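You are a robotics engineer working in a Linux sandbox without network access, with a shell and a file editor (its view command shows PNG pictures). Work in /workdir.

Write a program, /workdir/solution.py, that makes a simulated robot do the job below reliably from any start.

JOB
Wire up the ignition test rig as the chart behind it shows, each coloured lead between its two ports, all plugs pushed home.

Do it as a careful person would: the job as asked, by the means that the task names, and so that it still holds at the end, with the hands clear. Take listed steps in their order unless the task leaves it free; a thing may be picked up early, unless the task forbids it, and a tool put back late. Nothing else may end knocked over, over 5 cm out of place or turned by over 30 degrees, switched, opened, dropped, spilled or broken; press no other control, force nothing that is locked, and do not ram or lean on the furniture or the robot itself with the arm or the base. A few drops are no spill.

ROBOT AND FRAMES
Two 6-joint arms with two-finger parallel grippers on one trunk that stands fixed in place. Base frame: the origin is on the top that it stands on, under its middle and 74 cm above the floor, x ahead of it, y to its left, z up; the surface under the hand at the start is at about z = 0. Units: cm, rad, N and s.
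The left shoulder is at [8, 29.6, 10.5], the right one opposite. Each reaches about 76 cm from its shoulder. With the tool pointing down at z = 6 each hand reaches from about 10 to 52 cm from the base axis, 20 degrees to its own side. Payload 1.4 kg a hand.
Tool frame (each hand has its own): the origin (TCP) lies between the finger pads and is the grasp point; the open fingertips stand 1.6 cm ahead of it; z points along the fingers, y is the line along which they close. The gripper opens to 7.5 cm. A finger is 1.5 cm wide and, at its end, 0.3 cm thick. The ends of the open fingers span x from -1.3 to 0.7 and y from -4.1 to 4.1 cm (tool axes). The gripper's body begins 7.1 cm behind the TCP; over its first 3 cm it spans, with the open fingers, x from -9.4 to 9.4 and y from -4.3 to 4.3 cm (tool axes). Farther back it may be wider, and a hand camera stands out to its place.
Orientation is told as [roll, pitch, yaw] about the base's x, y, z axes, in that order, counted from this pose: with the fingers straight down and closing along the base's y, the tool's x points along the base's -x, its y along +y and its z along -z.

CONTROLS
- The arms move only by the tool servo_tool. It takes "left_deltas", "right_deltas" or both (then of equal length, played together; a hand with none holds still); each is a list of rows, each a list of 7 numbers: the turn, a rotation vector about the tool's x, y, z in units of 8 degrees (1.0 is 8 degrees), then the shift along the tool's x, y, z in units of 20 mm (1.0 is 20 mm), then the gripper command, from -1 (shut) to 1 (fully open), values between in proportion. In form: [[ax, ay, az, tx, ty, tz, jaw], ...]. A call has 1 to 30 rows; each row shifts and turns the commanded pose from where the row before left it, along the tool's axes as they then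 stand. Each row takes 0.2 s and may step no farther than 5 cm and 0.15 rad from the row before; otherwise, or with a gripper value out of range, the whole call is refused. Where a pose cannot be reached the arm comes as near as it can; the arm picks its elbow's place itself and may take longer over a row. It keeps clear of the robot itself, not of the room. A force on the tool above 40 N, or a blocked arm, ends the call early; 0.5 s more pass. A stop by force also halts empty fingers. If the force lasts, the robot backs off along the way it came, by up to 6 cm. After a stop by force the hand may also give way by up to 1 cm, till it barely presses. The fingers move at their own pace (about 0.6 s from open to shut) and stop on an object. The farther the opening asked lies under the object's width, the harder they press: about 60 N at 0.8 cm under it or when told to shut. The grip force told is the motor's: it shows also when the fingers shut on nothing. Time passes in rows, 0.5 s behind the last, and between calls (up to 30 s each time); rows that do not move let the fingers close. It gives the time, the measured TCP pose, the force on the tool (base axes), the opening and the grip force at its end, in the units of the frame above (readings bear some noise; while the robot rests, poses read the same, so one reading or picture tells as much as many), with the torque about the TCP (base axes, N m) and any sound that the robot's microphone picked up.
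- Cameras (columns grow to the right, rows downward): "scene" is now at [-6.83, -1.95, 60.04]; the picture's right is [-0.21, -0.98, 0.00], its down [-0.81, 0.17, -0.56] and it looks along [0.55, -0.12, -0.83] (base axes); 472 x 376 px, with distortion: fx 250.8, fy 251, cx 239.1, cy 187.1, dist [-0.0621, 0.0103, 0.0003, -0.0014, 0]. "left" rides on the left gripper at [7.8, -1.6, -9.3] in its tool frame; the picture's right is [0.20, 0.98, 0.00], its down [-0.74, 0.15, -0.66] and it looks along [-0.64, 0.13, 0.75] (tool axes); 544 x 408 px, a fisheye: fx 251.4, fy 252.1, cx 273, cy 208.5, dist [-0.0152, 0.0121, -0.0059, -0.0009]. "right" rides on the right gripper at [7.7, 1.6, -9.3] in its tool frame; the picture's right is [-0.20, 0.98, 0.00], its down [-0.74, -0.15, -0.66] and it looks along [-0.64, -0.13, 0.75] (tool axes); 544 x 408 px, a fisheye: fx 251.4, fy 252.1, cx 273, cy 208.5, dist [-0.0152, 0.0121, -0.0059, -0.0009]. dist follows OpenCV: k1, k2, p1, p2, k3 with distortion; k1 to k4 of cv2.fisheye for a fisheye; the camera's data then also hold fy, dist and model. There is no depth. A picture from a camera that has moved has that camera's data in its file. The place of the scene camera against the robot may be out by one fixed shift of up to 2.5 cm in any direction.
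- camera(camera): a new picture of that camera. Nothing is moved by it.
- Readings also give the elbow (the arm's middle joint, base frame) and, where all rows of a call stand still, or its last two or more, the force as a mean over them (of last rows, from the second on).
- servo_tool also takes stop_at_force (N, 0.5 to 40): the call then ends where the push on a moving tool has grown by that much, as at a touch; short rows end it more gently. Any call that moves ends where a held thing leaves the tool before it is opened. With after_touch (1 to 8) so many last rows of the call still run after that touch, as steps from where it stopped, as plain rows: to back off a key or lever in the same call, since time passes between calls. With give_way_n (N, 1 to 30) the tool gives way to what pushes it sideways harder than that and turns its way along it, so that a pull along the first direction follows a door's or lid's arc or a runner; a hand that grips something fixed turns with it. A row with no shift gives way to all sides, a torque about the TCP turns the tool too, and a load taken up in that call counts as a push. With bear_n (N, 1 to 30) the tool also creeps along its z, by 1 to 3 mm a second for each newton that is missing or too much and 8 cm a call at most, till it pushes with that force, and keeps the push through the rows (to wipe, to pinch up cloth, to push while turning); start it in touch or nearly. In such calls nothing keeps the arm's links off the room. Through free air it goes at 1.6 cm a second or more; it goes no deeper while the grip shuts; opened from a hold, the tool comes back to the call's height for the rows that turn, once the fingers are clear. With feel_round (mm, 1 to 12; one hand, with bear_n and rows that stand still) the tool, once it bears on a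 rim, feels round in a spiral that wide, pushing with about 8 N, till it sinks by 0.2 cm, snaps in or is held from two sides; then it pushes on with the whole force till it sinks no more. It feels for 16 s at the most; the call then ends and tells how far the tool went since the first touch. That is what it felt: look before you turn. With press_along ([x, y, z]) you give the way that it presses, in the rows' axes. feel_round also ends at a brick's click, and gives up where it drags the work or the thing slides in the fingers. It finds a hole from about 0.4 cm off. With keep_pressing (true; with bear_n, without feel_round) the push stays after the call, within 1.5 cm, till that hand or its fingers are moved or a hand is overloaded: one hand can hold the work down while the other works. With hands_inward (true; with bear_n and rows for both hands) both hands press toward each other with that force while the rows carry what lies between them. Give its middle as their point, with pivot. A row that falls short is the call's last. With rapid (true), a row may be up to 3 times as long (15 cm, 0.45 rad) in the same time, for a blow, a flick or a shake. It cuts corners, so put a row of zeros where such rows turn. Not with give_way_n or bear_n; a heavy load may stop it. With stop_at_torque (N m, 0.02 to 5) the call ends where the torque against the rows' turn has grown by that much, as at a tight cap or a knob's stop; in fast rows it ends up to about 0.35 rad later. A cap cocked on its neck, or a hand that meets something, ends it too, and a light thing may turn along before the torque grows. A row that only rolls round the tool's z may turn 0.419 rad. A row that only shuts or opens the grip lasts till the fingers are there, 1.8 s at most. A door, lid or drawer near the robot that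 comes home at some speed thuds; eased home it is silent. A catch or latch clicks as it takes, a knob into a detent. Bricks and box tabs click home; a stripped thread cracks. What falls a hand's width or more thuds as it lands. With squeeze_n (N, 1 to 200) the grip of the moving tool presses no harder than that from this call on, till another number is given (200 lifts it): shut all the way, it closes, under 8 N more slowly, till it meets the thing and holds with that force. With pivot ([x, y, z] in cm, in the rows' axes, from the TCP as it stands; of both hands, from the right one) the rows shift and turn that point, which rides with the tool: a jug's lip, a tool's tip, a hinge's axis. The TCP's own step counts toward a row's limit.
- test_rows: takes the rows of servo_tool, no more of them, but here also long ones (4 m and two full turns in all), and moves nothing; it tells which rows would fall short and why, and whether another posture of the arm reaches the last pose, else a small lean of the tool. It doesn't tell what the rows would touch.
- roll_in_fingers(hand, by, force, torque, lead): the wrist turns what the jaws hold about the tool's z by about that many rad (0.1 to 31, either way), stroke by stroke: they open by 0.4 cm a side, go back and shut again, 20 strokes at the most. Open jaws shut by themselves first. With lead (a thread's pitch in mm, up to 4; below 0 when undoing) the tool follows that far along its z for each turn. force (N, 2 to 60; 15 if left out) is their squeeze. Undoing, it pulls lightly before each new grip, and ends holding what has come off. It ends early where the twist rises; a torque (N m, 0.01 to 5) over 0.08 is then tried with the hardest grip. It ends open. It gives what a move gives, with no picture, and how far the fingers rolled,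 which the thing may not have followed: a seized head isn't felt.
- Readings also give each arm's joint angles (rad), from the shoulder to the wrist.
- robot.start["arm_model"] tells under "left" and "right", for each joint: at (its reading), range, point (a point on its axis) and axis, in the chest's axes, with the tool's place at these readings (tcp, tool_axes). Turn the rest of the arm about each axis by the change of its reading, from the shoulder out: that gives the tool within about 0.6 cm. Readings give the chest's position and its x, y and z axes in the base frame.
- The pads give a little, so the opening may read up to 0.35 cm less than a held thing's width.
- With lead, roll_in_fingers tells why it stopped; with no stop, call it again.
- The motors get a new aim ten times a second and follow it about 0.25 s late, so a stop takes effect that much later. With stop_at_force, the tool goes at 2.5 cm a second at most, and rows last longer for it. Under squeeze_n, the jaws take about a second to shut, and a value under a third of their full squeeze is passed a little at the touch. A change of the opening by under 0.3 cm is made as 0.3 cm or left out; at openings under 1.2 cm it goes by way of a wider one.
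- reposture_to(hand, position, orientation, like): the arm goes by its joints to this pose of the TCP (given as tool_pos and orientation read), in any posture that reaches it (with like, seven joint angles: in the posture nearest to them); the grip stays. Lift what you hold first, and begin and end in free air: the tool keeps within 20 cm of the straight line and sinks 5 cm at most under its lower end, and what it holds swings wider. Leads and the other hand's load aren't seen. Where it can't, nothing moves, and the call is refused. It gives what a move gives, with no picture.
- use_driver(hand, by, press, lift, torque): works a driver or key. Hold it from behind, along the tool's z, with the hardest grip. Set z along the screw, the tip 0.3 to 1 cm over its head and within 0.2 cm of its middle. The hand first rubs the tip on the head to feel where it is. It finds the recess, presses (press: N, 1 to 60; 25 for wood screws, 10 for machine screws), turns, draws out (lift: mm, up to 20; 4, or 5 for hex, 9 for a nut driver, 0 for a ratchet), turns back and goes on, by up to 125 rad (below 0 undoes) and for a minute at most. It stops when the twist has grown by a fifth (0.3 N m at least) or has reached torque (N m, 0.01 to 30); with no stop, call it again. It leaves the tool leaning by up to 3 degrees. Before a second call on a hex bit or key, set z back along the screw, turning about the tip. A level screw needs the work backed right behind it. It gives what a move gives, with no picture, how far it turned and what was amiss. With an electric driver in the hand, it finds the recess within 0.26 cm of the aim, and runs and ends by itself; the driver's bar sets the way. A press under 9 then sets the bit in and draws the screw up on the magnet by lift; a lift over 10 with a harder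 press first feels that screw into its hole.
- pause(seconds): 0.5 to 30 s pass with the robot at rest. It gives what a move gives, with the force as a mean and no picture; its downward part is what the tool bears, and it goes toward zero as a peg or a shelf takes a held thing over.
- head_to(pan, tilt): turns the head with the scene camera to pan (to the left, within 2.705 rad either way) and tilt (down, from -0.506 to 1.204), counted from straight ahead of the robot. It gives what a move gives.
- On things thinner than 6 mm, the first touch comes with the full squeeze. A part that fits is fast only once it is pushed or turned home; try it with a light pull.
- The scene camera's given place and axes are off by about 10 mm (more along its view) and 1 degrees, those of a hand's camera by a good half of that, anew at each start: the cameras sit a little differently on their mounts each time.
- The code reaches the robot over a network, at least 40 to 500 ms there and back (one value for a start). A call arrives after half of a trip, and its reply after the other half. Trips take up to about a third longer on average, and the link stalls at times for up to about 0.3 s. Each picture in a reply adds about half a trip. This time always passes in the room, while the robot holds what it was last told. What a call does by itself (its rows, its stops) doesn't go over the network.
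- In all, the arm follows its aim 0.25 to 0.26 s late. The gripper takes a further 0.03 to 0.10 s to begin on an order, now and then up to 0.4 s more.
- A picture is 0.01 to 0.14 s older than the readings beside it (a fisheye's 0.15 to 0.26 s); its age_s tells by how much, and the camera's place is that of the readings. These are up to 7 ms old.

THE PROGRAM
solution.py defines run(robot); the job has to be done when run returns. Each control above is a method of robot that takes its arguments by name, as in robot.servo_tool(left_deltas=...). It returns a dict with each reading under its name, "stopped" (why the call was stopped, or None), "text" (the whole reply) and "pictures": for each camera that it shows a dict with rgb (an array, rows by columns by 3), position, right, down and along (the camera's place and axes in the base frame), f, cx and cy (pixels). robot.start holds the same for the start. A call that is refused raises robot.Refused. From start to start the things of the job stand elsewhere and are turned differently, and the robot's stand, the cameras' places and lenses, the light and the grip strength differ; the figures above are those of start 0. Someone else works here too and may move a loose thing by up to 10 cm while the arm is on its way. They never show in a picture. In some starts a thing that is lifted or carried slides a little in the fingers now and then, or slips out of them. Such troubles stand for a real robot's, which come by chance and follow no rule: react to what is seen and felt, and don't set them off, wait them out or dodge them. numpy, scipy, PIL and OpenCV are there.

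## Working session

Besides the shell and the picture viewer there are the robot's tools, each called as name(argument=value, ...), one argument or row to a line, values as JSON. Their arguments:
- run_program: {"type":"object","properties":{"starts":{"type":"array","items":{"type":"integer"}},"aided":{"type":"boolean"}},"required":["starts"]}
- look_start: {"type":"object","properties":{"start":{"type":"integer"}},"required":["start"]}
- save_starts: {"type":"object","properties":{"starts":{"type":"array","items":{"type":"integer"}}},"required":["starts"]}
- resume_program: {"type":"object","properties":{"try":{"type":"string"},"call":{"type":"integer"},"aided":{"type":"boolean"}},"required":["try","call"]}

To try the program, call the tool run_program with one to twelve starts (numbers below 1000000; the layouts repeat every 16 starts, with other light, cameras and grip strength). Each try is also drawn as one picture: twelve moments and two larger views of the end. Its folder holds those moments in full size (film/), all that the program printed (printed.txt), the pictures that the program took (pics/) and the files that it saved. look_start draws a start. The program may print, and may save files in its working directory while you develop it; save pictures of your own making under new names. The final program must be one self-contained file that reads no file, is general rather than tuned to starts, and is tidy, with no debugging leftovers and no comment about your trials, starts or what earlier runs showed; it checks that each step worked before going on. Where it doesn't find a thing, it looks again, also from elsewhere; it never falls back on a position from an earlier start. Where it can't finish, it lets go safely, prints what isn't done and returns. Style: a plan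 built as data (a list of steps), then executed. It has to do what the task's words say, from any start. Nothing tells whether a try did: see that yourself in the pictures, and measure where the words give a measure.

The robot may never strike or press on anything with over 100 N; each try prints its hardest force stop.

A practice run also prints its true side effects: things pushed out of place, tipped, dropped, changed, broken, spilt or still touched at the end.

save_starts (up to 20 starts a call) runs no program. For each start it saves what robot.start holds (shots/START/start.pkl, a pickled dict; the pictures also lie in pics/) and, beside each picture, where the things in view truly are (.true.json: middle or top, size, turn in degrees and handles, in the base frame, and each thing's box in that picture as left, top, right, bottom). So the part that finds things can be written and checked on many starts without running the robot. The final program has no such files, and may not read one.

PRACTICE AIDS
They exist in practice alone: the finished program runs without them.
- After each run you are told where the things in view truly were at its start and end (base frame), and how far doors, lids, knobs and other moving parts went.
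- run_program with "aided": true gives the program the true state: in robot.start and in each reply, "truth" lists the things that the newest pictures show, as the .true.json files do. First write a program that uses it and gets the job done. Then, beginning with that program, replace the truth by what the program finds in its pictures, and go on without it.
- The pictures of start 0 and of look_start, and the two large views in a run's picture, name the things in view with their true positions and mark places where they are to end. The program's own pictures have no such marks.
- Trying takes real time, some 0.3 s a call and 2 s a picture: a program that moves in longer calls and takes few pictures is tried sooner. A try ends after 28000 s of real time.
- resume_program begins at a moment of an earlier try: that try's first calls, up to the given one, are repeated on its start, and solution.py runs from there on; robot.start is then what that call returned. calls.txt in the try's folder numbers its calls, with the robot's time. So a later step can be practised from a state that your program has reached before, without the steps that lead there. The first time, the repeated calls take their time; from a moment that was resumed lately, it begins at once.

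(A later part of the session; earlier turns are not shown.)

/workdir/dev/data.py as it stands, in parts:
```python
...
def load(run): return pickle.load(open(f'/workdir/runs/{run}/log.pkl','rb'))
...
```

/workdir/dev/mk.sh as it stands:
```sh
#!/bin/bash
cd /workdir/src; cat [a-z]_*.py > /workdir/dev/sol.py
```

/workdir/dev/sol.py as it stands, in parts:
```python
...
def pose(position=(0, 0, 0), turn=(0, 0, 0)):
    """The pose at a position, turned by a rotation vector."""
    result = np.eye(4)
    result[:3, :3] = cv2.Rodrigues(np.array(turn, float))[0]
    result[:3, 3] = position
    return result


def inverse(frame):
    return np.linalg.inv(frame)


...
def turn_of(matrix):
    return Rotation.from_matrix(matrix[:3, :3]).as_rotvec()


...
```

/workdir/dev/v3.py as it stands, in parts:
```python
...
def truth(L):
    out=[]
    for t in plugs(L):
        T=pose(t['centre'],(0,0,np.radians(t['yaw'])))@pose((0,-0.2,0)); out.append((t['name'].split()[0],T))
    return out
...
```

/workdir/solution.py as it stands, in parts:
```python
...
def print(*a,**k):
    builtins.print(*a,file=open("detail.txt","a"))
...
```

```bash
cd /workdir; for f in e5 e6 e7 e8 e9; do echo "=== $f"; cat dev/$f.py | head -70; done; cat dev/sheet.py dev/crop.py; ls runs; cat runs/008*/printed.txt | head -60
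```

```text
=== e5
def run(robot):
    r=Log(robot); a=Arm(r); a.K=Kin(START0); a.jaw=1
    try:
        a.go(sdz(40,10,9),ori(20))
        for s,d,z,t,y in [(40,13,8,0,45),(36,14,8,0,0),(34,14,9,-10,-10),(34,14,9,10,100),(38,13,9,0,90)]:
            a.go(sdz(s,d,z),ori(t,y),hold=2); look(r,a,'yellow')
        a.go(sdz(47,10,9),ori(0,45))
        for s,d,z,t,y in [(49,9,3,0,135),(49,9,3,-10,135),(48,10,3,0,90),(50,10,3,-15,60),(50,10,3,-15,0)]:
            a.go(sdz(s,d,z),ori(t,y),hold=2); look(r,a,'white')
    finally:
        r.save()
=== e6
def run(robot):
    r=Log(robot); r.pause(seconds=0.5); a=Arm(r); a.K=Kin(START0); a.jaw=-1
    try:
        a.p=sdz(36.19,15.78,5.71); a.R=ori(40,47.2); p0,R=a.p.copy(),a.R.copy()
        for F in (5,10,15,20,25):
            rep=a.go(a.p,hold=14,bear_n=F,press_along=list(R.T@N),tag=f'bear{F}'); look(r,a,'yellow'); rel(r,p0,R)
            print(rep['text'][-300:])
    finally:
        r.save()
=== e7
def run(robot):
    r=Log(robot); r.pause(seconds=0.5); a=Arm(r); a.K=Kin(START0); a.jaw=-1
    try:
        a.p=sdz(36.19,15.78,5.71); a.R=ori(40,47.2); p0,R=a.p.copy(),a.R.copy()
        for F in (6,10,14,18,22):
            for dz,ds in ((0,0),(-.25,0),(.25,0),(0,.4),(0,-.4),(0,0)):
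                pm,Rm=pose(r.last)
                pt=p0+N*((pm-p0)@N)+sdz(ds,0,dz-0.1)
                pp=loaded(a.K,pt,R,F*N,q6(r.last))
                path(a,[pp]*4,tag=f'F{F} {dz} {ds}'); look(r,a,'yellow'); rel(r,p0,R)
    finally:
        r.save()
=== e8
def run(robot):
    r=Log(robot); a=Arm(r)
    try:
        a.go(sdz(35,11,11),ori(40),jaw=-0.2)
        for s,col,g,y,ro in CASES:
            g=np.array(g)
            for t in (40,30,20,10):
                R=ori2(t,y,ro); gg=g+ori2(40,y,ro)@[0.5,0,1.6]-R@[0.5,0,1.6]
                rows=rows_between(a.p,a.R,gg+[0,0,5],R,-0.2,n=1)+rows_between(gg+[0,0,5],R,gg,R,-0.2,n=1)
                rep=r.test_rows(right_deltas=rows)
                if 'every row is in reach' in rep['text']:
                    if t!=40: print('   ok at',t)
                    break
                print(s,col,g,y,ro,t,rep['text'][:260])
        print(rep)
    finally:
        r.save()
=== e9
def run(robot):
    r=Log(robot); a=Arm(r)
    try:
        def shot(s,d,z,t,y,ro=0,jaw=None):
            a.go(sdz(s,d,z),ori2(t,y,ro),jaw=jaw,step=4,hold=2,tag='shot'); r.camera(camera='right')
        shot(49,6,13.5,15,45)
        r.head_to(pan=-0.45,tilt=1.05)
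        shot(62,8,13,20,25,jaw=-1)
        shot(60,11,7,40,45,jaw=-0.4)
        shot(38,11,7,40,45,jaw=-1)
        shot(36,6,14,10,45)
        shot(20,8,14,10,65)
        r.camera(camera='scene')
        shot(20,12,7,40,65)
        shot(13,14,8,30,45,jaw=1)
        if abs(robot.start['head pan, tilt'][0]+0.209)<0.002 and abs(robot.start['head pan, tilt'][1]-0.974)<0.002:
          for s in (9,13,24):
            for t in (30,40,55):
              for d in (11,15.5):
                out=[]
                for ro in (-20,-10,0,10,20,30):
                    p=sdz(s,d,5.7 if d>12 else 1.8); R=ori2(t,45,ro)
                    rep=robot.test_rows(right_deltas=rows_between(a.p,a.R,p,R,1,n=1))
                    out.append('ok' if 'every row is in reach' in rep['text'] else 'body' if 'body' in rep['text'] else 'far')
                print(s,t,d,out)
          print(rep['text'])
    finally:
        r.save()
import sys,pickle,numpy as np,cv2
def pics(run,cam='right'):
    L=pickle.load(open(f'/workdir/runs/{run}/log.pkl','rb')); out=[]; last=L[0][2]
    for i,(n,kw,rep) in enumerate(L):
        if 'right_tool_pos' in rep: last=rep
        if cam in (rep.get('pictures') or {}): out.append((i,rep['pictures'][cam],last,rep.get('truth')))
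    return out
def sheet(ims,cols,name,labels=None):
    ims=[np.ascontiguousarray(i) for i in ims]
    if labels is not None:
        for im,l in zip(ims,labels): cv2.putText(im,str(l),(4,18),0,0.6,(255,0,255),2)
    while len(ims)%cols: ims.append(np.zeros_like(ims[0]))
    cv2.imwrite('/workdir/view/'+name,np.vstack([np.hstack(ims[i:i+cols]) for i in range(0,len(ims),cols)])[:,:,::-1])
if __name__=='__main__':
    P=pics(sys.argv[1],sys.argv[5] if len(sys.argv)>5 else 'right')[int(sys.argv[2]):int(sys.argv[3])]
    sheet([p['rgb'][::-1,::-1] if p['model']=='fisheye' else p['rgb'] for _,p,_,_ in P],int(sys.argv[4]),'s.png',[p[0] for p in P])
from sheet import *
P=pics(sys.argv[1]); sel=[int(x) for x in sys.argv[2].split(',')] if ',' in sys.argv[2] else [p[0] for p in P][slice(*map(int,sys.argv[2].split(':')))]
P=[p for p in P if p[0] in sel]
x0,y0,w,h,z,cols=map(int,sys.argv[3:9]) if len(sys.argv)>3 else (205,150,130,160,3,4)
sheet([cv2.resize(p['rgb'][::-1,::-1][y0:y0+h,x0:x0+w],None,fx=z,fy=z,interpolation=cv2.INTER_CUBIC) for _,p,_,_ in P],cols,'s.png',[p[0] for p in P])
002_start0
003_start0
004_start0
005_start0
006_start0
007_start0
008_start0
009_start0
010_start0
010_start1
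010_start2
010_start3
010_start4
010_start5
010_start6
010_start7
011_start10
011_start11
011_start12
011_start13
011_start14
011_start15
011_start8
011_start9
F6 0 0 35.8 None []
    plug 3 [36.2 16.4  4.2] 45.0 90 [3.6, 4.9]
       at [ 0.06 -0.12  0.02] [0.1 0.  0.2] meanF [-1.5 -3.9 -5.6] M [-0.08 -0.06  0.01]
F6 -0.25 0 37.8 None []
    plug 5 [36.2  16.83  4.2 ] 45.0 90 [3.6, 4.8]
       at [-0.03  0.2  -0.11] [0.4 0.1 0.3] meanF [-1.  -6.5  2. ] M [-0.1  -0.01  0.01]
F6 0.25 0 39.7 None []
    plug 7 [36.2  16.83  4.2 ] 45.0 89 [3.6, 4.9]
       at [-0.02  0.26  0.03] [-0.3  0.2  0.3] meanF [-1.9 -6.6 -7.5] M [-0.12  0.01  0.02]
F6 0 0.4 41.6 None []
    plug 9 [36.2  16.83  4.2 ] 45.0 89 [3.6, 4.9]
       at [ 0.13  0.22 -0.02] [-0.4  0.8  0.2] meanF [-3.6 -9.2  0.1] M [ 0.01 -0.07  0.04]
F6 0 -0.4 43.6 None []
    plug 11 [36.2  16.83  4.2 ] 45.0 89 [3.6, 4.9]
       at [-0.13  0.3  -0.02] [-0.5 -0.4 -0.1] meanF [ 2.6 -2.5  1.5] M [-0.13  0.02  0.  ]
F6 0 0 45.5 None []
    plug 13 [36.2  16.83  4.2 ] 45.0 89 [3.6, 4.9]
       at [-0.06  0.3  -0.03] [-0.4  0.1 -0.1] meanF [-2.5 -9.5 -0.1] M [-0.03 -0.1  -0.02]
F10 0 0 47.4 None []
    plug 15 [36.2  16.83  4.2 ] 45.0 89 [3.6, 4.9]
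       at [-0.04  0.36  0.06] [-0.2 -0.   0. ] meanF [ 0.3 -5.8 -1.3] M [-0.27 -0.    0.  ]
F10 -0.25 0 49.3 None []
    plug 17 [36.2  16.83  4.2 ] 45.0 89 [3.6, 4.9]
       at [-0.02  0.42  0.03] [-0.2  0.1  0.1] meanF [ -1.4 -10.9   2.5] M [-0.18 -0.01  0.  ]
F10 0.25 0 51.3 None []
    plug 19 [36.2  16.83  4.3 ] 45.0 89 [3.6, 4.9]
       at [-0.05  0.48  0.12] [-0.3 -0.1  0.1] meanF [ -1.8 -10.1  -9.1] M [-0.15 -0.04  0.06]
F10 0 0.4 53.2 None []
    plug 21 [36.27 16.9   4.2 ] 45.0 89 [3.6, 4.9]
       at [0.02 0.42 0.05] [-0.2  0.7  0.2] meanF [ -4.2 -13.3  -0.3] M [-0.04 -0.07  0.03]
F10 0 -0.4 55.2 None []
    plug 23 [36.13 16.9   4.2 ] 45.0 89 [3.6, 4.9]
       at [-0.14  0.47  0.06] [-0.4 -0.9 -0.2] meanF [ 2.9 -7.2  0.6] M [-0.19  0.05  0.01]
F10 0 0 57.1 None []
    plug 25 [36.13 16.9   4.2 ] 45.0 89 [3.6, 4.9]
       at [-0.07  0.47  0.04] [-0.3 -0.3 -0.1] meanF [ -2.8 -12.1  -1. ] M [-0.1  -0.08 -0.01]
F14 0 0 59.1 None []
    plug 27 [36.2  16.97  4.2 ] 45.0 89 [3.6, 4.9]
       at [-0.04  0.58  0.16] [-0.2 -0.4  0. ] meanF [ -1.7 -15.7  -4.9] M [-0.1   0.    0.03]
F14 -0.25 0 61.0 None []
    plug 29 [36.2  16.97  4.2 ] 45.0 89 [3.6, 4.9]
       at [-0.07  0.61  0.1 ] [-0.3 -0.4  0.1] meanF [ -1.4 -18.    1.3] M [-0.06 -0.02  0.  ]
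F14 0.25 0 62.9 None []
    plug 31 [36.2  16.97  4.3 ] 45.0 88 [3.6, 4.9]
       at [-0.04  0.65  0.23] [-0.6 -0.4 -0. ] meanF [ -0.3 -11.4  -9.1] M [-0.16  0.04  0.01]
F14 0 0.4 64.9 None []
    plug 33 [36.2  16.97  4.3 ] 45.0 89 [3.6, 4.9]
       at [0.05 0.62 0.14] [-0.5  0.5  0.4] meanF [ -4.2 -16.8  -2. ] M [-0.11 -0.1  -0.04]
F14 0 -0.4 66.8 None []
    plug 35 [36.2  16.97  4.2 ] 44.0 89 [3.6, 4.9]
       at [-0.12  0.65  0.13] [-0.4 -1.  -0.2] meanF [ 3.3 -9.7  1. ] M [-0.32  0.09  0.  ]
F14 0 0 68.7 None []
    plug 37 [36.2  16.97  4.2 ] 45.0 89 [3.6, 4.9]
       at [-0.06  0.63  0.11] [-0.4 -0.4 -0.3] meanF [ -2.9 -17.2  -0.7] M [-0.08 -0.1  -0.02]
F18 0 0 70.6 None []
    plug 39 [36.2  17.11  4.3 ] 45.0 89 [3.6, 4.9]
       at [-0.04  0.77  0.21] [-0.2 -0.2 -0.1] meanF [ -2.5 -18.1  -6.2] M [-0.13 -0.08  0.01]
F18 -0.25 0 72.6 None [('heard', 'snap')]
    plug 41 [36.2  17.25  4.2 ] 45.0 89 [3.6, 4.9]
       at [-0.02  0.96  0.17] [-0.1 -0.2 -0. ] meanF [ -2.5 -18.5  -2.6] M [-0.25 -0.05  0.02]
```

```bash
cd /workdir; cat dev/v3.py dev/v4.py dev/v5.py dev/allplugs.py | head -120; ls runs/011_start8 runs/011_start8/pics | head -50
```

```text
from v2 import *
np.set_printoptions(suppress=True,linewidth=200)
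import os
def cached(run):
    f=f'/tmp/cal_{run}.pkl'
    if os.path.exists(f): return pickle.load(open(f,'rb'))
    L=load(run); B,V,cnt,res=calib(L)
    for v in V: B.expect(v); B.fix(v)
    pickle.dump((B,V),open(f,'wb')); return B,V
def truth(L):
    out=[]
    for t in plugs(L):
        T=pose(t['centre'],(0,0,np.radians(t['yaw'])))@pose((0,-0.2,0)); out.append((t['name'].split()[0],T))
    return out
if __name__=='__main__':
  ALL=[]
  for run in RUNS:
    L=load(run); B,V=cached(run); TR=truth(L); t=time.time()
    rig=pose((41.37,-15.2,0),(0,0,-np.pi/4)) if not run.endswith('t5') else B.rig()
    D=[]
    for i,v in enumerate(V):
        for col in CHART:
            for s,t1,t0 in spot_plugs(v,col):
                c=[(np.linalg.norm((inverse(rig)@T)[:2,3]-s.pose[:2,3]),j) for j,(n,T) in enumerate(TR) if n==col]
                d,j=min(c); 
                if d>2.5: print('   false',run,i,col,s.pose[:2,3].round(1),round(s.likeness,2),round(t1,2),round(t0,2),v.pixels(s.pose[:3,3]).round()); continue
                D.append((i,j,s,t1,t0))
    good=[d for d in D if d[2].pixel_size<0.1]
    f=lambda x:np.concatenate([(pose((x[0],x[1],0),(0,0,x[2]))@d[2].pose)[:2,3]-TR[d[1]][1][:2,3] for d in good])
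    x=optimize.least_squares(f,[41,-15,-.78],loss='soft_l1',f_scale=0.1).x; rig=pose((x[0],x[1],0),(0,0,x[2]))
    E=[]
    for i,j,s,t1,t0 in D:
        e=difference(s.pose,inverse(rig)@TR[j][1]); E.append([i,j,e[0],e[1],np.degrees(e[5]),s.likeness,t1,t0,s.pixel_size,TR[j][0]=='white'])
        if abs(E[-1][4])>10 or np.hypot(*e[:2])>0.9: print('   bad',run,TR[j][0],np.round(E[-1],2),V[i].pixels(s.pose[:3,3]).round())
    E=np.array(E); ALL.append(E); g=E[E[:,8]<0.1]
    print(run[4:],x[:2].round(2),np.degrees(x[2]).round(2),'n',len(E),np.bincount(E[:,1].astype(int),minlength=8),'med',np.median(np.abs(g[:,2:5]),0).round(2),'max',np.abs(g[:,2:5]).max(0).round(2),round(time.time()-t,1))
  E=np.vstack(ALL); print(np.quantile(E[:,5:8],[0,.02,.1,.5,.9,1],axis=0).round(2))
from v3 import *
from multiprocessing import Pool
def work(run):
    L=load(run); B,V=cached(run); TR=truth(L)
    rig=pose((41.3,-15.3,0),(0,0,-np.pi/4)) if not run.endswith('t5') else pose((38.5,-11.5,0),(0,0,-np.pi/4))
    E=[]
    for i,v in enumerate(V):
        for ci,col in enumerate(CHART):
            for s,t1,t0 in spot_plugs(v,col):
                d,j=min((np.linalg.norm((inverse(rig)@T)[:2,3]-s.pose[:2,3]),j) for j,(n,T) in enumerate(TR) if n==col)
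                e=difference(s.pose,inverse(rig)@TR[j][1])
                im=cv2.getRectSubPix((np.clip(v.rgb*120,0,255)).astype(np.uint8),(80,80),tuple(map(float,v.pixels(s.pose[:3,3]))))[::-1,::-1]
                E.append(([RUNS.index(run),i,ci,j,e[0],e[1],np.degrees(e[5]),s.likeness,t1,t0,s.pixel_size,*s.pose[:2,3]],im))
    return E
if __name__=='__main__':
    R=sum(Pool(2).map(work,RUNS),[]); E=np.array([r[0] for r in R]); pickle.dump(R,open('/tmp/det.pkl','wb'))
    ok=(np.hypot(E[:,4],E[:,5])<1.2)&(abs(E[:,6])<12)
    print(len(E),ok.sum())
    for nm,m in (('good col',ok&(E[:,2]>0)),('good white',ok&(E[:,2]==0)),('bad',~ok)):
        print(nm,m.sum()); print(np.quantile(np.c_[E[m,7:11],np.abs(E[m,4:7])],[.02,.1,.5,.9,.98],axis=0).round(2))
    acc=(E[:,7]>0.7)&(E[:,8]>0.9)&(E[:,8]-E[:,9]>0.4)
    print('accepted bad',(acc&~ok).sum(),'rejected good',(~acc&ok).sum())
    cnt=np.zeros((16,8),int)
    for e in E[acc&ok]: cnt[int(e[0]),int(e[3])]+=1
    print(np.sort(cnt,1)[:,:2].T)
    sel=list(np.where(acc&~ok)[0][:24])+list(np.where(~acc&ok)[0][:36])
    ims=[]
    for k in sel:
        im=cv2.resize(R[k][1],None,fx=2,fy=2,interpolation=cv2.INTER_CUBIC); e=E[k]
        cv2.putText(im,'%s %d/%d'%('MISS' if ok[k] else 'BAD',e[0],e[1]),(2,12),0,0.45,(255,0,255),1)
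        cv2.putText(im,'%.2f %.1f %.1f'%tuple(e[7:10]),(2,154),0,0.45,(0,255,255),1); ims.append(im)
    sheet(ims,10,'s1.png')
from v3 import *
from multiprocessing import Pool
def work(run):
    L=load(run); B,V=cached(run); TR=truth(L)
    rig=pose((41.3,-15.3,0),(0,0,-np.pi/4)) if not run.endswith('t5') else pose((38.5,-11.5,0),(0,0,-np.pi/4))
    E=[]
    for i,s in enumerate(shots(L,'scene')):
        v=View(s[1]); r,val=spot_rig(v)
        if i==0: r0=r
        v.pose=inverse(r0)@v.told
        for ci,col in enumerate(CHART):
            for s,t1,t0 in spot_plugs(v,col):
                d,j=min((np.linalg.norm((inverse(rig)@T)[:2,3]-s.pose[:2,3]),j) for j,(n,T) in enumerate(TR) if n==col)
                e=difference(s.pose,inverse(rig)@TR[j][1])
                im=cv2.getRectSubPix((np.clip(v.rgb*120,0,255)).astype(np.uint8),(40,40),tuple(map(float,v.pixels(s.pose[:3,3]))))
                E.append(([RUNS.index(run),i,ci,j,e[0],e[1],np.degrees(e[5]),s.likeness,t1,t0,s.pixel_size,*s.pose[:2,3]],im))
    return E
if __name__=='__main__':
    R=sum(Pool(2).map(work,RUNS),[]); E=np.array([r[0] for r in R])
    ok=(np.hypot(E[:,4],E[:,5])<2.5)&(abs(E[:,6])<30)
    print(len(E),ok.sum())
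    for nm,m in (('good col',ok&(E[:,2]>0)),('good white',ok&(E[:,2]==0)),('bad',~ok)):
        print(nm,m.sum()); print(np.quantile(np.c_[E[m,7:11],np.abs(E[m,4:7])],[.02,.1,.5,.9,.98],axis=0).round(2))
    acc=(E[:,7]>0.6)&(E[:,8]>0.6)&(E[:,8]-E[:,9]>0.3)
    print('accepted bad',(acc&~ok).sum(),'rejected good',(~acc&ok).sum())
    cnt=np.zeros((16,8),int)
    for e in E[acc&ok]: cnt[int(e[0]),int(e[3])]+=1
    print((cnt==0).sum(1))
    sel=list(np.where(acc&~ok)[0][:30])+list(np.where(~acc&ok)[0][:20])
    ims=[]
    for k in sel:
        im=cv2.resize(R[k][1],None,fx=4,fy=4,interpolation=cv2.INTER_CUBIC); e=E[k]
        cv2.putText(im,'%s %d/%d %d'%('MISS' if ok[k] else 'BAD',e[0],e[1],e[2]),(2,12),0,0.45,(255,0,255),1)
        cv2.putText(im,'%.2f %.1f %.1f'%tuple(e[7:10]),(2,154),0,0.45,(0,255,255),1); ims.append(im)
    sheet(ims,10,'s1.png')
import json,numpy as np
def allplugs(s):
    seen={}
    for c in ['scene','left','right']:
        for t in json.load(open(f'/workdir/shots/{s}/pics/000_{c}.true.json'))['things']:
            if 'plug' in t['name']: seen[(t['name'],tuple(t['centre']))]=(t['name'].split()[0],t['centre'],t['yaw']+90)
    out=list(seen.values())
    for col,L in (('green',29),('white',16)):
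        g=[o for o in out if o[0]==col]
        if len(g)==1:
            y=np.radians(g[0][2]-90); out.append((col,[round(g[0][1][0]+L*np.cos(y),1),round(g[0][1][1]+L*np.sin(y),1),0.6],g[0][2]))
    return out
runs/011_start8:
calls.txt
detail.txt
film
film.png
log.pkl
pics
printed.txt
solution.py

runs/011_start8/pics:
000_left.json
000_left.png
000_right.json
000_right.png
000_scene.json
000_scene.png
002_right.json
002_right.png
006_right.json
006_right.png
008_right.json
008_right.png
011_right.json
011_right.png
013_right.json
013_right.png
016_right.json
016_right.png
017_scene.json
017_scene.png
019_right.json
019_right.png
021_right.json
021_right.png
```

View /workdir/start0/pics/000_scene.png

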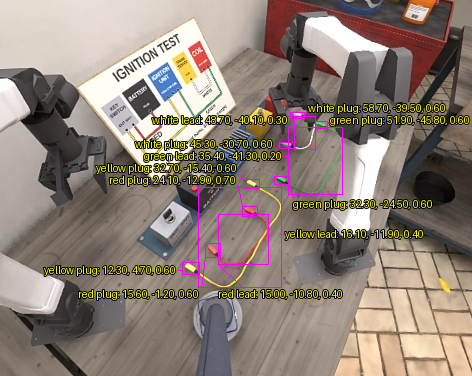

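```bash
cd /workdir/dev; ./mk.sh; cat > l1.py <<'E'
from v3 import *
for run in RUNS:
    L=load(run); TR=truth(L)
    rig=pose((41.3,-15.3,0),(0,0,-np.pi/4)) if not run.endswith('t5') else pose((38.5,-11.5,0),(0,0,-np.pi/4))
    o=sorted([(n,*(inverse(rig)@T)[:2,3],np.degrees(turn_of(inverse(rig)@T)[2])) for n,T in TR])
    print(run[9:],' '.join('%s(%.0f,%.0f,%.0f)'%(n[0],x,y,a) for n,x,y,a in o))
E
python3 l1.py | head -20; cat ../runs/011_start8/detail.txt | head -40; cat ../runs/011_start8/calls.txt | head -8
```

```text
0 g(0,-13,-2) g(29,-14,-2) r(-28,-8,-13) r(-14,-11,0) w(14,-8,12) w(29,-5,12) y(-35,-7,0) y(-6,-6,-1)
1 g(7,-11,11) g(35,-6,11) r(-16,-7,-26) r(-2,-14,-25) w(13,-9,-8) w(29,-12,-8) y(-36,-5,-2) y(-9,-4,8)
2 g(7,-12,3) g(36,-10,3) r(-28,-10,13) r(-13,-6,13) w(7,-5,-1) w(23,-5,-1) y(-33,-12,0) y(-4,-13,0)
3 g(2,-7,0) g(31,-7,0) r(-24,-6,-21) r(-9,-11,-21) w(11,-12,17) w(26,-7,17) y(-32,-9,-2) y(-3,-10,-2)
4 g(-2,-18,-2) g(27,-19,-2) r(-16,-9,-6) r(-0,-11,-6) w(9,-7,-5) w(25,-8,-5) y(-24,-8,-22) y(3,-19,-22)
5 g(4,-13,12) g(32,-7,12) r(-28,-12,-10) r(-13,-14,-8) w(9,-7,-10) w(25,-10,-10) y(-19,-6,-34) y(5,-21,-39)
6 g(5,-11,1) g(34,-10,1) r(-23,-13,24) r(-9,-7,24) w(12,-12,13) w(28,-9,13) y(-31,-11,10) y(-2,-6,10)
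7 g(5,-20,19) g(32,-11,19) r(-18,-9,-4) r(-2,-10,-2) w(9,-8,-8) w(25,-11,-8) y(-36,-5,0) y(-7,-5,0)
8 g(4,-10,6) g(32,-6,6) r(-15,-21,24) r(-0,-14,24) w(8,-12,19) w(23,-7,19) y(-36,-6,0) y(-7,-6,0)
9 g(-2,-20,37) g(22,-5,33) r(-29,-12,-4) r(-13,-13,-3) w(12,-11,3) w(28,-13,-6) y(-33,-13,7) y(-4,-10,7)
10 g(3,-8,5) g(32,-5,5) r(-17,-14,-18) r(-1,-19,-20) w(7,-9,7) w(23,-8,7) y(-31,-5,-8) y(-2,-9,-7)
11 g(8,-13,10) g(37,-7,10) r(-24,-10,13) r(-8,-6,13) w(13,-9,11) w(29,-6,11) y(-32,-8,2) y(-3,-7,2)
12 g(2,-11,-6) g(31,-14,-6) r(-15,-11,-38) r(-3,-20,-36) w(9,-13,14) w(24,-10,14) y(-30,-12,14) y(-1,-6,10)
13 g(8,-6,-4) g(37,-8,-3) r(-19,-14,0) r(-3,-14,-6) w(3,-8,-5) w(19,-8,-4) y(-32,-6,2) y(-3,-5,1)
14 g(5,-11,-3) g(34,-12,-3) r(-17,-11,-34) r(-4,-20,-34) w(16,-5,0) w(32,-5,0) y(-32,-9,7) y(-3,-6,7)
15 g(6,-12,0) g(35,-12,0) r(-27,-13,14) r(-12,-9,15) w(11,-11,-1) w(27,-12,-1) y(-34,-9,2) y(-5,-8,1)
shot t=2.5 cmd [49.   6.  13.5] err [ 0.05 -0.02 -0.12] [-0.2  0.1 -0.1] F [ 0.4  1.3 -0.7] op 7.5 0.0 {}
shot t=6.2 cmd [62.  8. 13.] err [ 0.2  -0.09 -0.04] [ 0.3 -0.4  0.1] F [-3.2 -2.6 -1.9] op 0.0 43.8 {}
shot t=8.8 cmd [60. 11.  7.] err [ 0.08 -0.1   0.07] [-0.2 -0.1 -0. ] F [-2.2  0.1 -0.3] op 2.2 0.0 {}
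shot t=11.7 cmd [38. 11.  7.] err [-0.13 -0.05  0.04] [0.1 0.  0.2] F [ 1.3  1.7 -1. ] op 0.0 45.9 {}
shot t=14.3 cmd [36.  6. 14.] err [-0.02 -0.11  0.06] [0.4 0.1 0.5] F [-2.  -3.1 -1.4] op 0.0 46.3 {}
shot t=17.0 cmd [20.  8. 14.] err [ 0.19 -0.09 -0.11] [-0.2 -0.2  0.2] F [ 0.2 -0.1 -0.3] op 0.0 45.3 {}
shot t=20.1 cmd [20. 12.  7.] err [-0.03 -0.08  0.03] [-0.2 -0.2 -0.3] F [-0.3  0.8  1.3] op 0.0 46.3 {}
shot t=22.6 cmd [13. 14.  8.] err [-0.11 -0.15 -0.01] [0.1 0.  0.2] F [ 1.2 -1.2 -0.8] op 7.47 0.1 {}
1 2.5 s servo_tool
2 2.7 s camera
3 4.2 s head_to
4 6.2 s servo_tool
5 6.5 s camera
6 8.8 s servo_tool
7 9.1 s camera
8 11.7 s servo_tool
```

```bash
cd /workdir/dev; python3 sheet.py 011_start8 0 9 3; cat e3.py e4.py | head -80; python3 -c "
import pickle;L=pickle.load(open('../runs/011_start8/log.pkl','rb'));print(L[0][2]['arm_model']['right']);print(L[1][2]['text']);print(L[1][2].keys()); print(L[2][2]['pictures']['right'].keys())"
```

```text
def run(robot):
    r=Log(robot); a=Arm(r)
    try:
        err=sdz(0.2,-0.5,-0.4)
        a.go(sdz(49,7,13),ori(15))
        R=ori(15,44+2.2)
        c=np.array([32.7,-15.4,0.6]); dirn=N
        g=c-0.3*dirn-1.05*R[:,2]-err
        a.go(g+[0,0,5],R,jaw=-0.2,hold=2); look(r,a,'yellow')
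        a.go(g+[0,0,1],R,hold=2); look(r,a,'yellow')
        a.go(g+[0,0,-1.5],R,step=0.2,stop_at_force=4,tag='touch'); look(r,a,'yellow')
        a.go(a.p+[0,0,.15],R,hold=2); look(r,a,'yellow')
        rep=a.go(a.p,R,jaw=-1,hold=3,tag='close'); look(r,a,'yellow'); print(rep['text'])
        a.go(a.p+[0,0,3.4],ori(15,47.2),hold=2,tag='lift'); t=look(r,a,'yellow')
        for k in range(2):
            a.go(a.p+sdz(36.17,18.48-2.5-0.8,4.03)-t['centre'],hold=2); t=look(r,a,'yellow')
        for k in range(16):
            rep=a.go(a.p+0.25*N,hold=3,tag='in'); look(r,a,'yellow')
            if rep['stopped']: break
        a.go(a.p-0.5*N,hold=3,tag='relax'); look(r,a,'yellow')
        a.go(a.p,jaw=-0.4,hold=3,tag='open'); look(r,a,'yellow')
        a.go(a.p+sdz(0,-1,5),hold=3,tag='up'); look(r,a,'yellow')
        a.go(a.p+sdz(2,-3,0),jaw=1,hold=3,tag='up'); look(r,a,'yellow')
    finally:
        r.save()
def run(robot):
    r=Log(robot); a=Arm(r)
    try:
        err=sdz(0.1,-0.2,-0.2)
        a.go(sdz(49,7,13),ori(40))
        R=ori(40,44+2.2)
        c=np.array([32.7,-15.4,0.6]); dirn=N
        g=c-0.5*dirn+[0,0,-0.5]-R@[0.5,0,1.6]-err
        a.go(g+[0,0,7],R,jaw=-0.2,hold=2); look(r,a,'yellow')
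        a.go(g+[0,0,3.5],R,jaw=-0.2,hold=2); look(r,a,'yellow')
        a.go(g+[0,0,1],R,hold=2); look(r,a,'yellow')
        a.go(g+[0,0,-1.5],R,step=0.2,stop_at_force=4,tag='touch'); look(r,a,'yellow')
        a.go(a.p+[0,0,.15],R,hold=2); look(r,a,'yellow')
        rep=a.go(a.p,R,jaw=-1,hold=3,tag='close'); look(r,a,'yellow')
        a.go(a.p+[0,0,3.4],ori(40,47.2),hold=2,tag='lift'); t=look(r,a,'yellow')
        for k in range(2):
            a.go(a.p+sdz(36.17,18.48-2.5-0.8,4.3)-t['centre'],hold=2); t=look(r,a,'yellow')
        for k in range(6):
            rep=a.go(a.p+0.25*N,hold=3,tag='in'); look(r,a,'yellow')
        p0,R=a.p.copy(),a.R.copy()
        for F in (2,4,6,8,10,12,14,17,20,23,26,13,0):
            pm,Rm=pose(r.last)
            pt=p0+N*((pm-p0)@N)
            a.go(*loaded(a.K,pt+(0.1*N if F else 0),R,F*N,q6(r.last)),hold=3,tag=f'F{F}',step=1); t=look(r,a,'yellow')
            pm,Rm=pose(r.last); print('       at',tosdz(pm-p0).round(2),np.degrees(tosdz(Rot.from_matrix(Rm@R.T).as_rotvec())).round(1))
        a.go(a.p,jaw=-0.4,hold=3,tag='open'); look(r,a,'yellow')
        a.go(a.p+sdz(0,-2,4),hold=3,tag='up'); look(r,a,'yellow')
        a.go(a.p+sdz(4,-2,0),jaw=1,hold=3,tag='up'); look(r,a,'yellow')
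    finally:
        r.save()
{'at': [0.00367, 0.43511, 0.0, 1.27025, 1.42908, 1.56731, 0.00471], 'range': [[-2.58309, 3.01942], [-1.53589, 2.05949], [0.0, 0.0], [0.03491, 3.05433], [-1.53589, 1.53589], [0.03491, 3.10669], [-2.05949, 2.05949]], 'point': [[6.0, -30.0, -4.09], [8.0, -29.99, 0.0], [8.0, -29.99, 0.0], [19.13, -29.95, 23.94], [44.21, -29.86, 26.6], [48.21, -29.85, 19.23], [44.29, -29.85, 15.67]], 'axis': [[0.0, 0.0, 1.0], [-0.0036, 1.0, 0.0], [0.0, 0.0, 0.0], [-0.0036, 1.0, 0.0], [-0.0036, 1.0, 0.0], [-1.0, -0.0036, -0.0072], [0.0072, 0.0035, -1.0]], 'slides': [False, False, False, False, False, False, False], 'tcp': [39.98, -29.8, 2.54], 'tool_axes': [[-1.0, 0.0011, -0.0072], [0.0011, 1.0, 0.0036], [0.0072, 0.0035, -1.0]]}
clock: 2.5
left_tool_pos: [29.97, 24.22, 13.24]
left_orientation: [-0.003, 0.002, -0.002]
left_wrist_force: [0.0, 0.2, -0.2]
left_mean force: [-0.07, -0.07, -0.31]
left_torque: [0.01, 0.0, 0.0]
left_opening: 7.5
left_grip_force: 0.0
left_joint angles: [0.199, 0.066, 0.0, 1.728, 1.347, 1.567, 0.197]
left_elbow: [9.69, 29.29, 36.8]
right_tool_pos: [38.91, -30.46, 13.38]
right_orientation: [0.002, -0.258, 0.784]
right_wrist_force: [1.2, 0.6, -0.7]
right_mean force: [0.88, 0.56, -0.36]
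right_torque: [-0.02, -0.03, -0.03]
right_opening: 7.5
right_grip_force: 0.0
right_joint angles: [-0.016, 0.169, 0.0, 1.588, 1.203, 1.384, -0.782]
right_elbow: [12.39, -30.1, 36.48]
right joints allow a turn about the tool's z of: [2.967, -1.222]
chest position: [0.0, 0.03, 10.49]
chest axes: [[1.0, 0.0, 0.0], [0.0, 1.0, 0.0], [0.0, 0.0, 1.0]]
head pan, tilt: [-0.473, 0.951]
dict_keys(['stopped', 'text', 'clock', 'left_tool_pos', 'left_orientation', 'left_wrist_force', 'left_mean force', 'left_torque', 'left_opening', 'left_grip_force', 'left_joint angles', 'left_elbow', 'right_tool_pos', 'right_orientation', 'right_wrist_force', 'right_mean force', 'right_torque', 'right_opening', 'right_grip_force', 'right_joint angles', 'right_elbow', "right joints allow a turn about the tool's z of", 'chest position', 'chest axes', 'head pan, tilt', 'truth', 'pictures'])
dict_keys(['position', 'right', 'down', 'along', 'f', 'cx', 'cy', 'fy', 'dist', 'model', 'age_s', 'rgb'])
```

View /workdir/view/s.png

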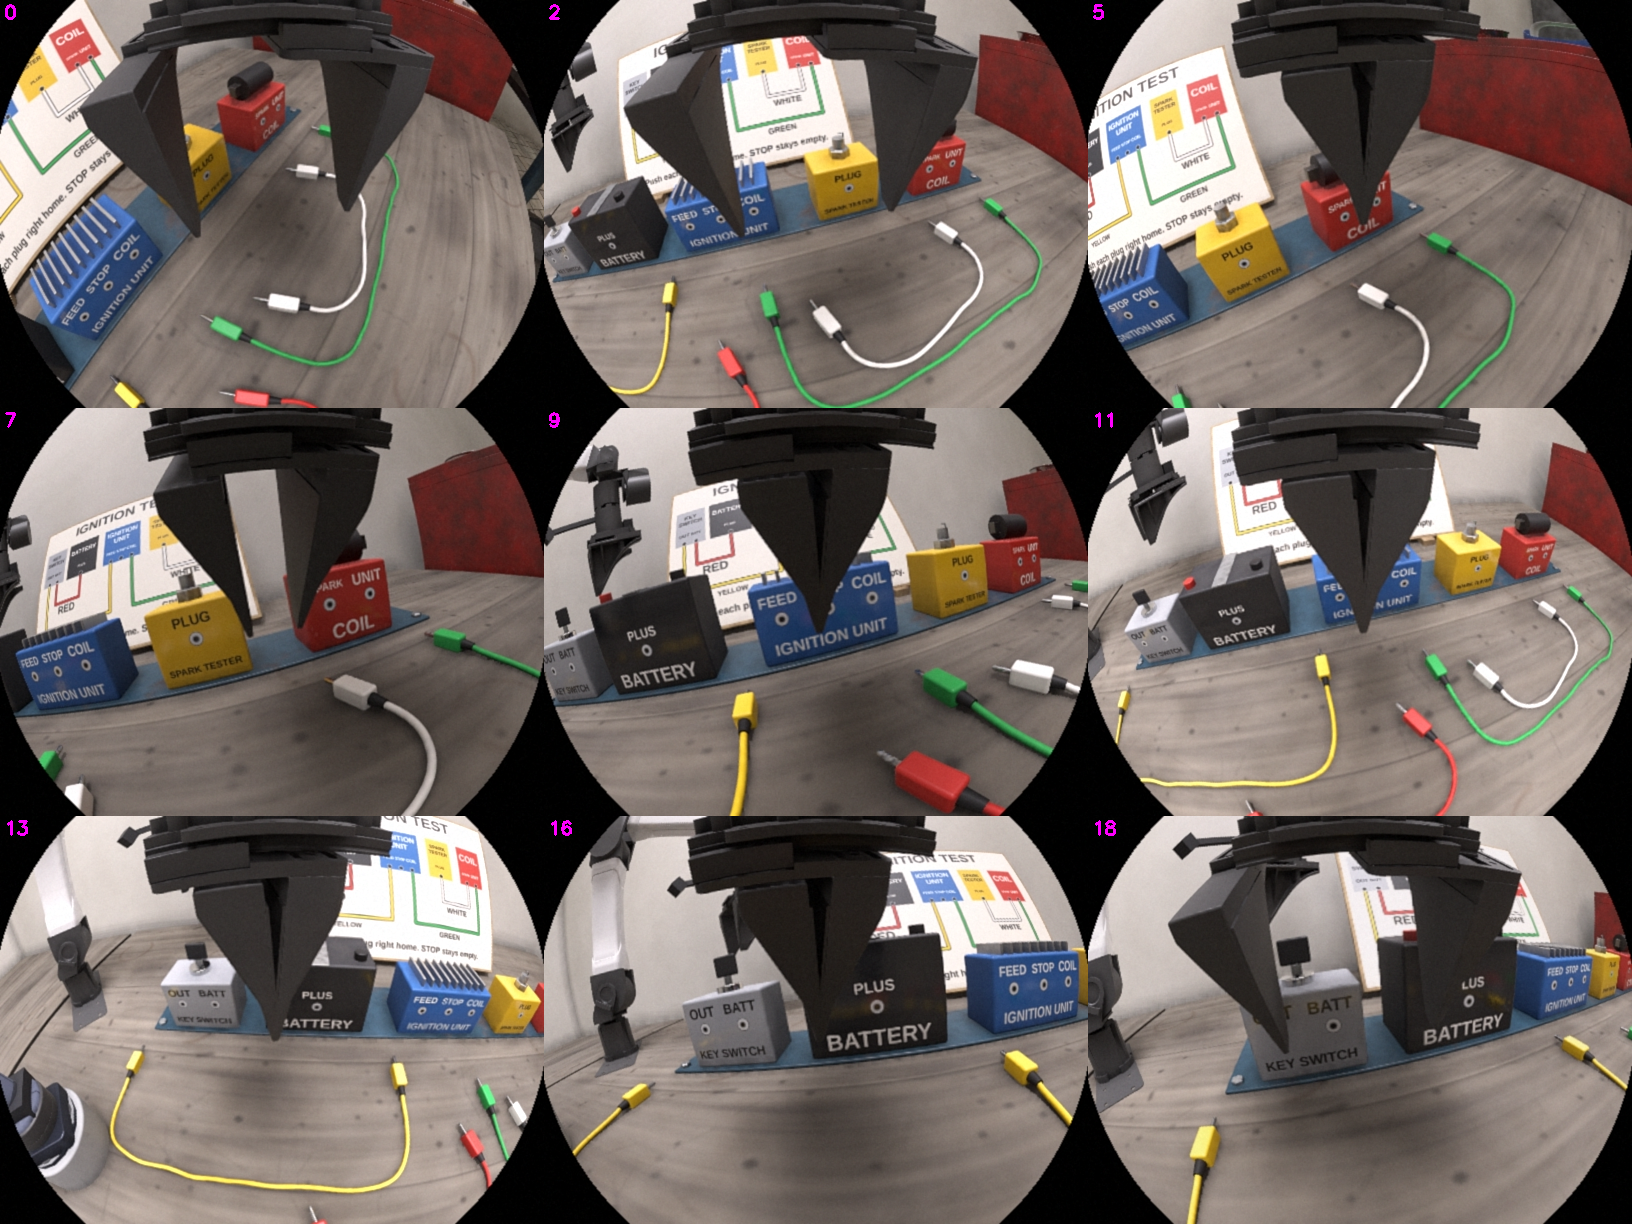

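```bash
cd /workdir/dev; python3 - <<'E' | cut -c1-260 | head -50
import pickle,glob,re
seen=set()
for f in sorted(glob.glob('../runs/0*/log.pkl')):
    for n,kw,rep in pickle.load(open(f,'rb')):
        for line in rep.get('text','').split('\n'):
            if re.match(r'(left_|right_|chest|head pan|clock|right joints|left joints|truth)',line): continue
            k=(n,re.sub(r'[-\d.]+','#',line)[:70])
            if k not in seen: seen.add(k); print(f[8:11],n,'|',line[:200],'| stopped=',str(rep.get('stopped'))[:30])
E
python3 sheet.py 005_start0 0 40 6 >/dev/null; python3 crop.py 005_start0 1:17 215 150 110 130 3 5
```

```text
002 servo_tool | right hand out of reach, approached as far as the arm can: row 2 (row 2: joint 4 at its end (1 is at the shoulder); short by 2.6 cm and 0.0 rad) | stopped= None
002 camera | taken | stopped= None
002 servo_tool | stops so far: 1, the hardest at 51 N | stopped= stopped in row 5 (right hand):
002 servo_tool | stopped in row 5 (right hand): the force on the tool passed its limit at 51 N (the readings are from after the stop); the commanded pose is now the measured one | stopped= stopped in row 5 (right hand):
002 pause | stops so far: 1, the hardest at 51 N | stopped= None
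002 test_rows | every row is in reach | stopped= None
002 head_to | stops so far: 2, the hardest at 67 N | stopped= None
004 servo_tool | stopped in row 9 (right hand): the force on the tool changed by as much as was asked; the commanded pose now lies on the row's line, as far along as the tool got | stopped= stopped in row 9 (right hand):
005 servo_tool | stops so far: 1 | stopped= stopped in row 4 (right hand):
005 servo_tool | stopped in row 4 (right hand): the arm was blocked; the commanded pose is now the measured one | stopped= stopped in row 4 (right hand):
006 start | stops so far: 1 | stopped= None
008 servo_tool | heard: snap | stopped= None
009 test_rows | right hand would fall short: row 1, 2 (row 1: the arm would meet the robot's body; short by 0.3 cm and 0.0 rad; no clear posture reaches the last pose from here; it does with the tool turned by [-0.03 | stopped= None
009 test_rows | right hand would fall short: row 2 (row 2: the arm would meet the robot's body; short by 3.7 cm and 0.0 rad; no clear posture reaches the last pose from here; it does with the tool turned by [-0.017,  | stopped= None
```

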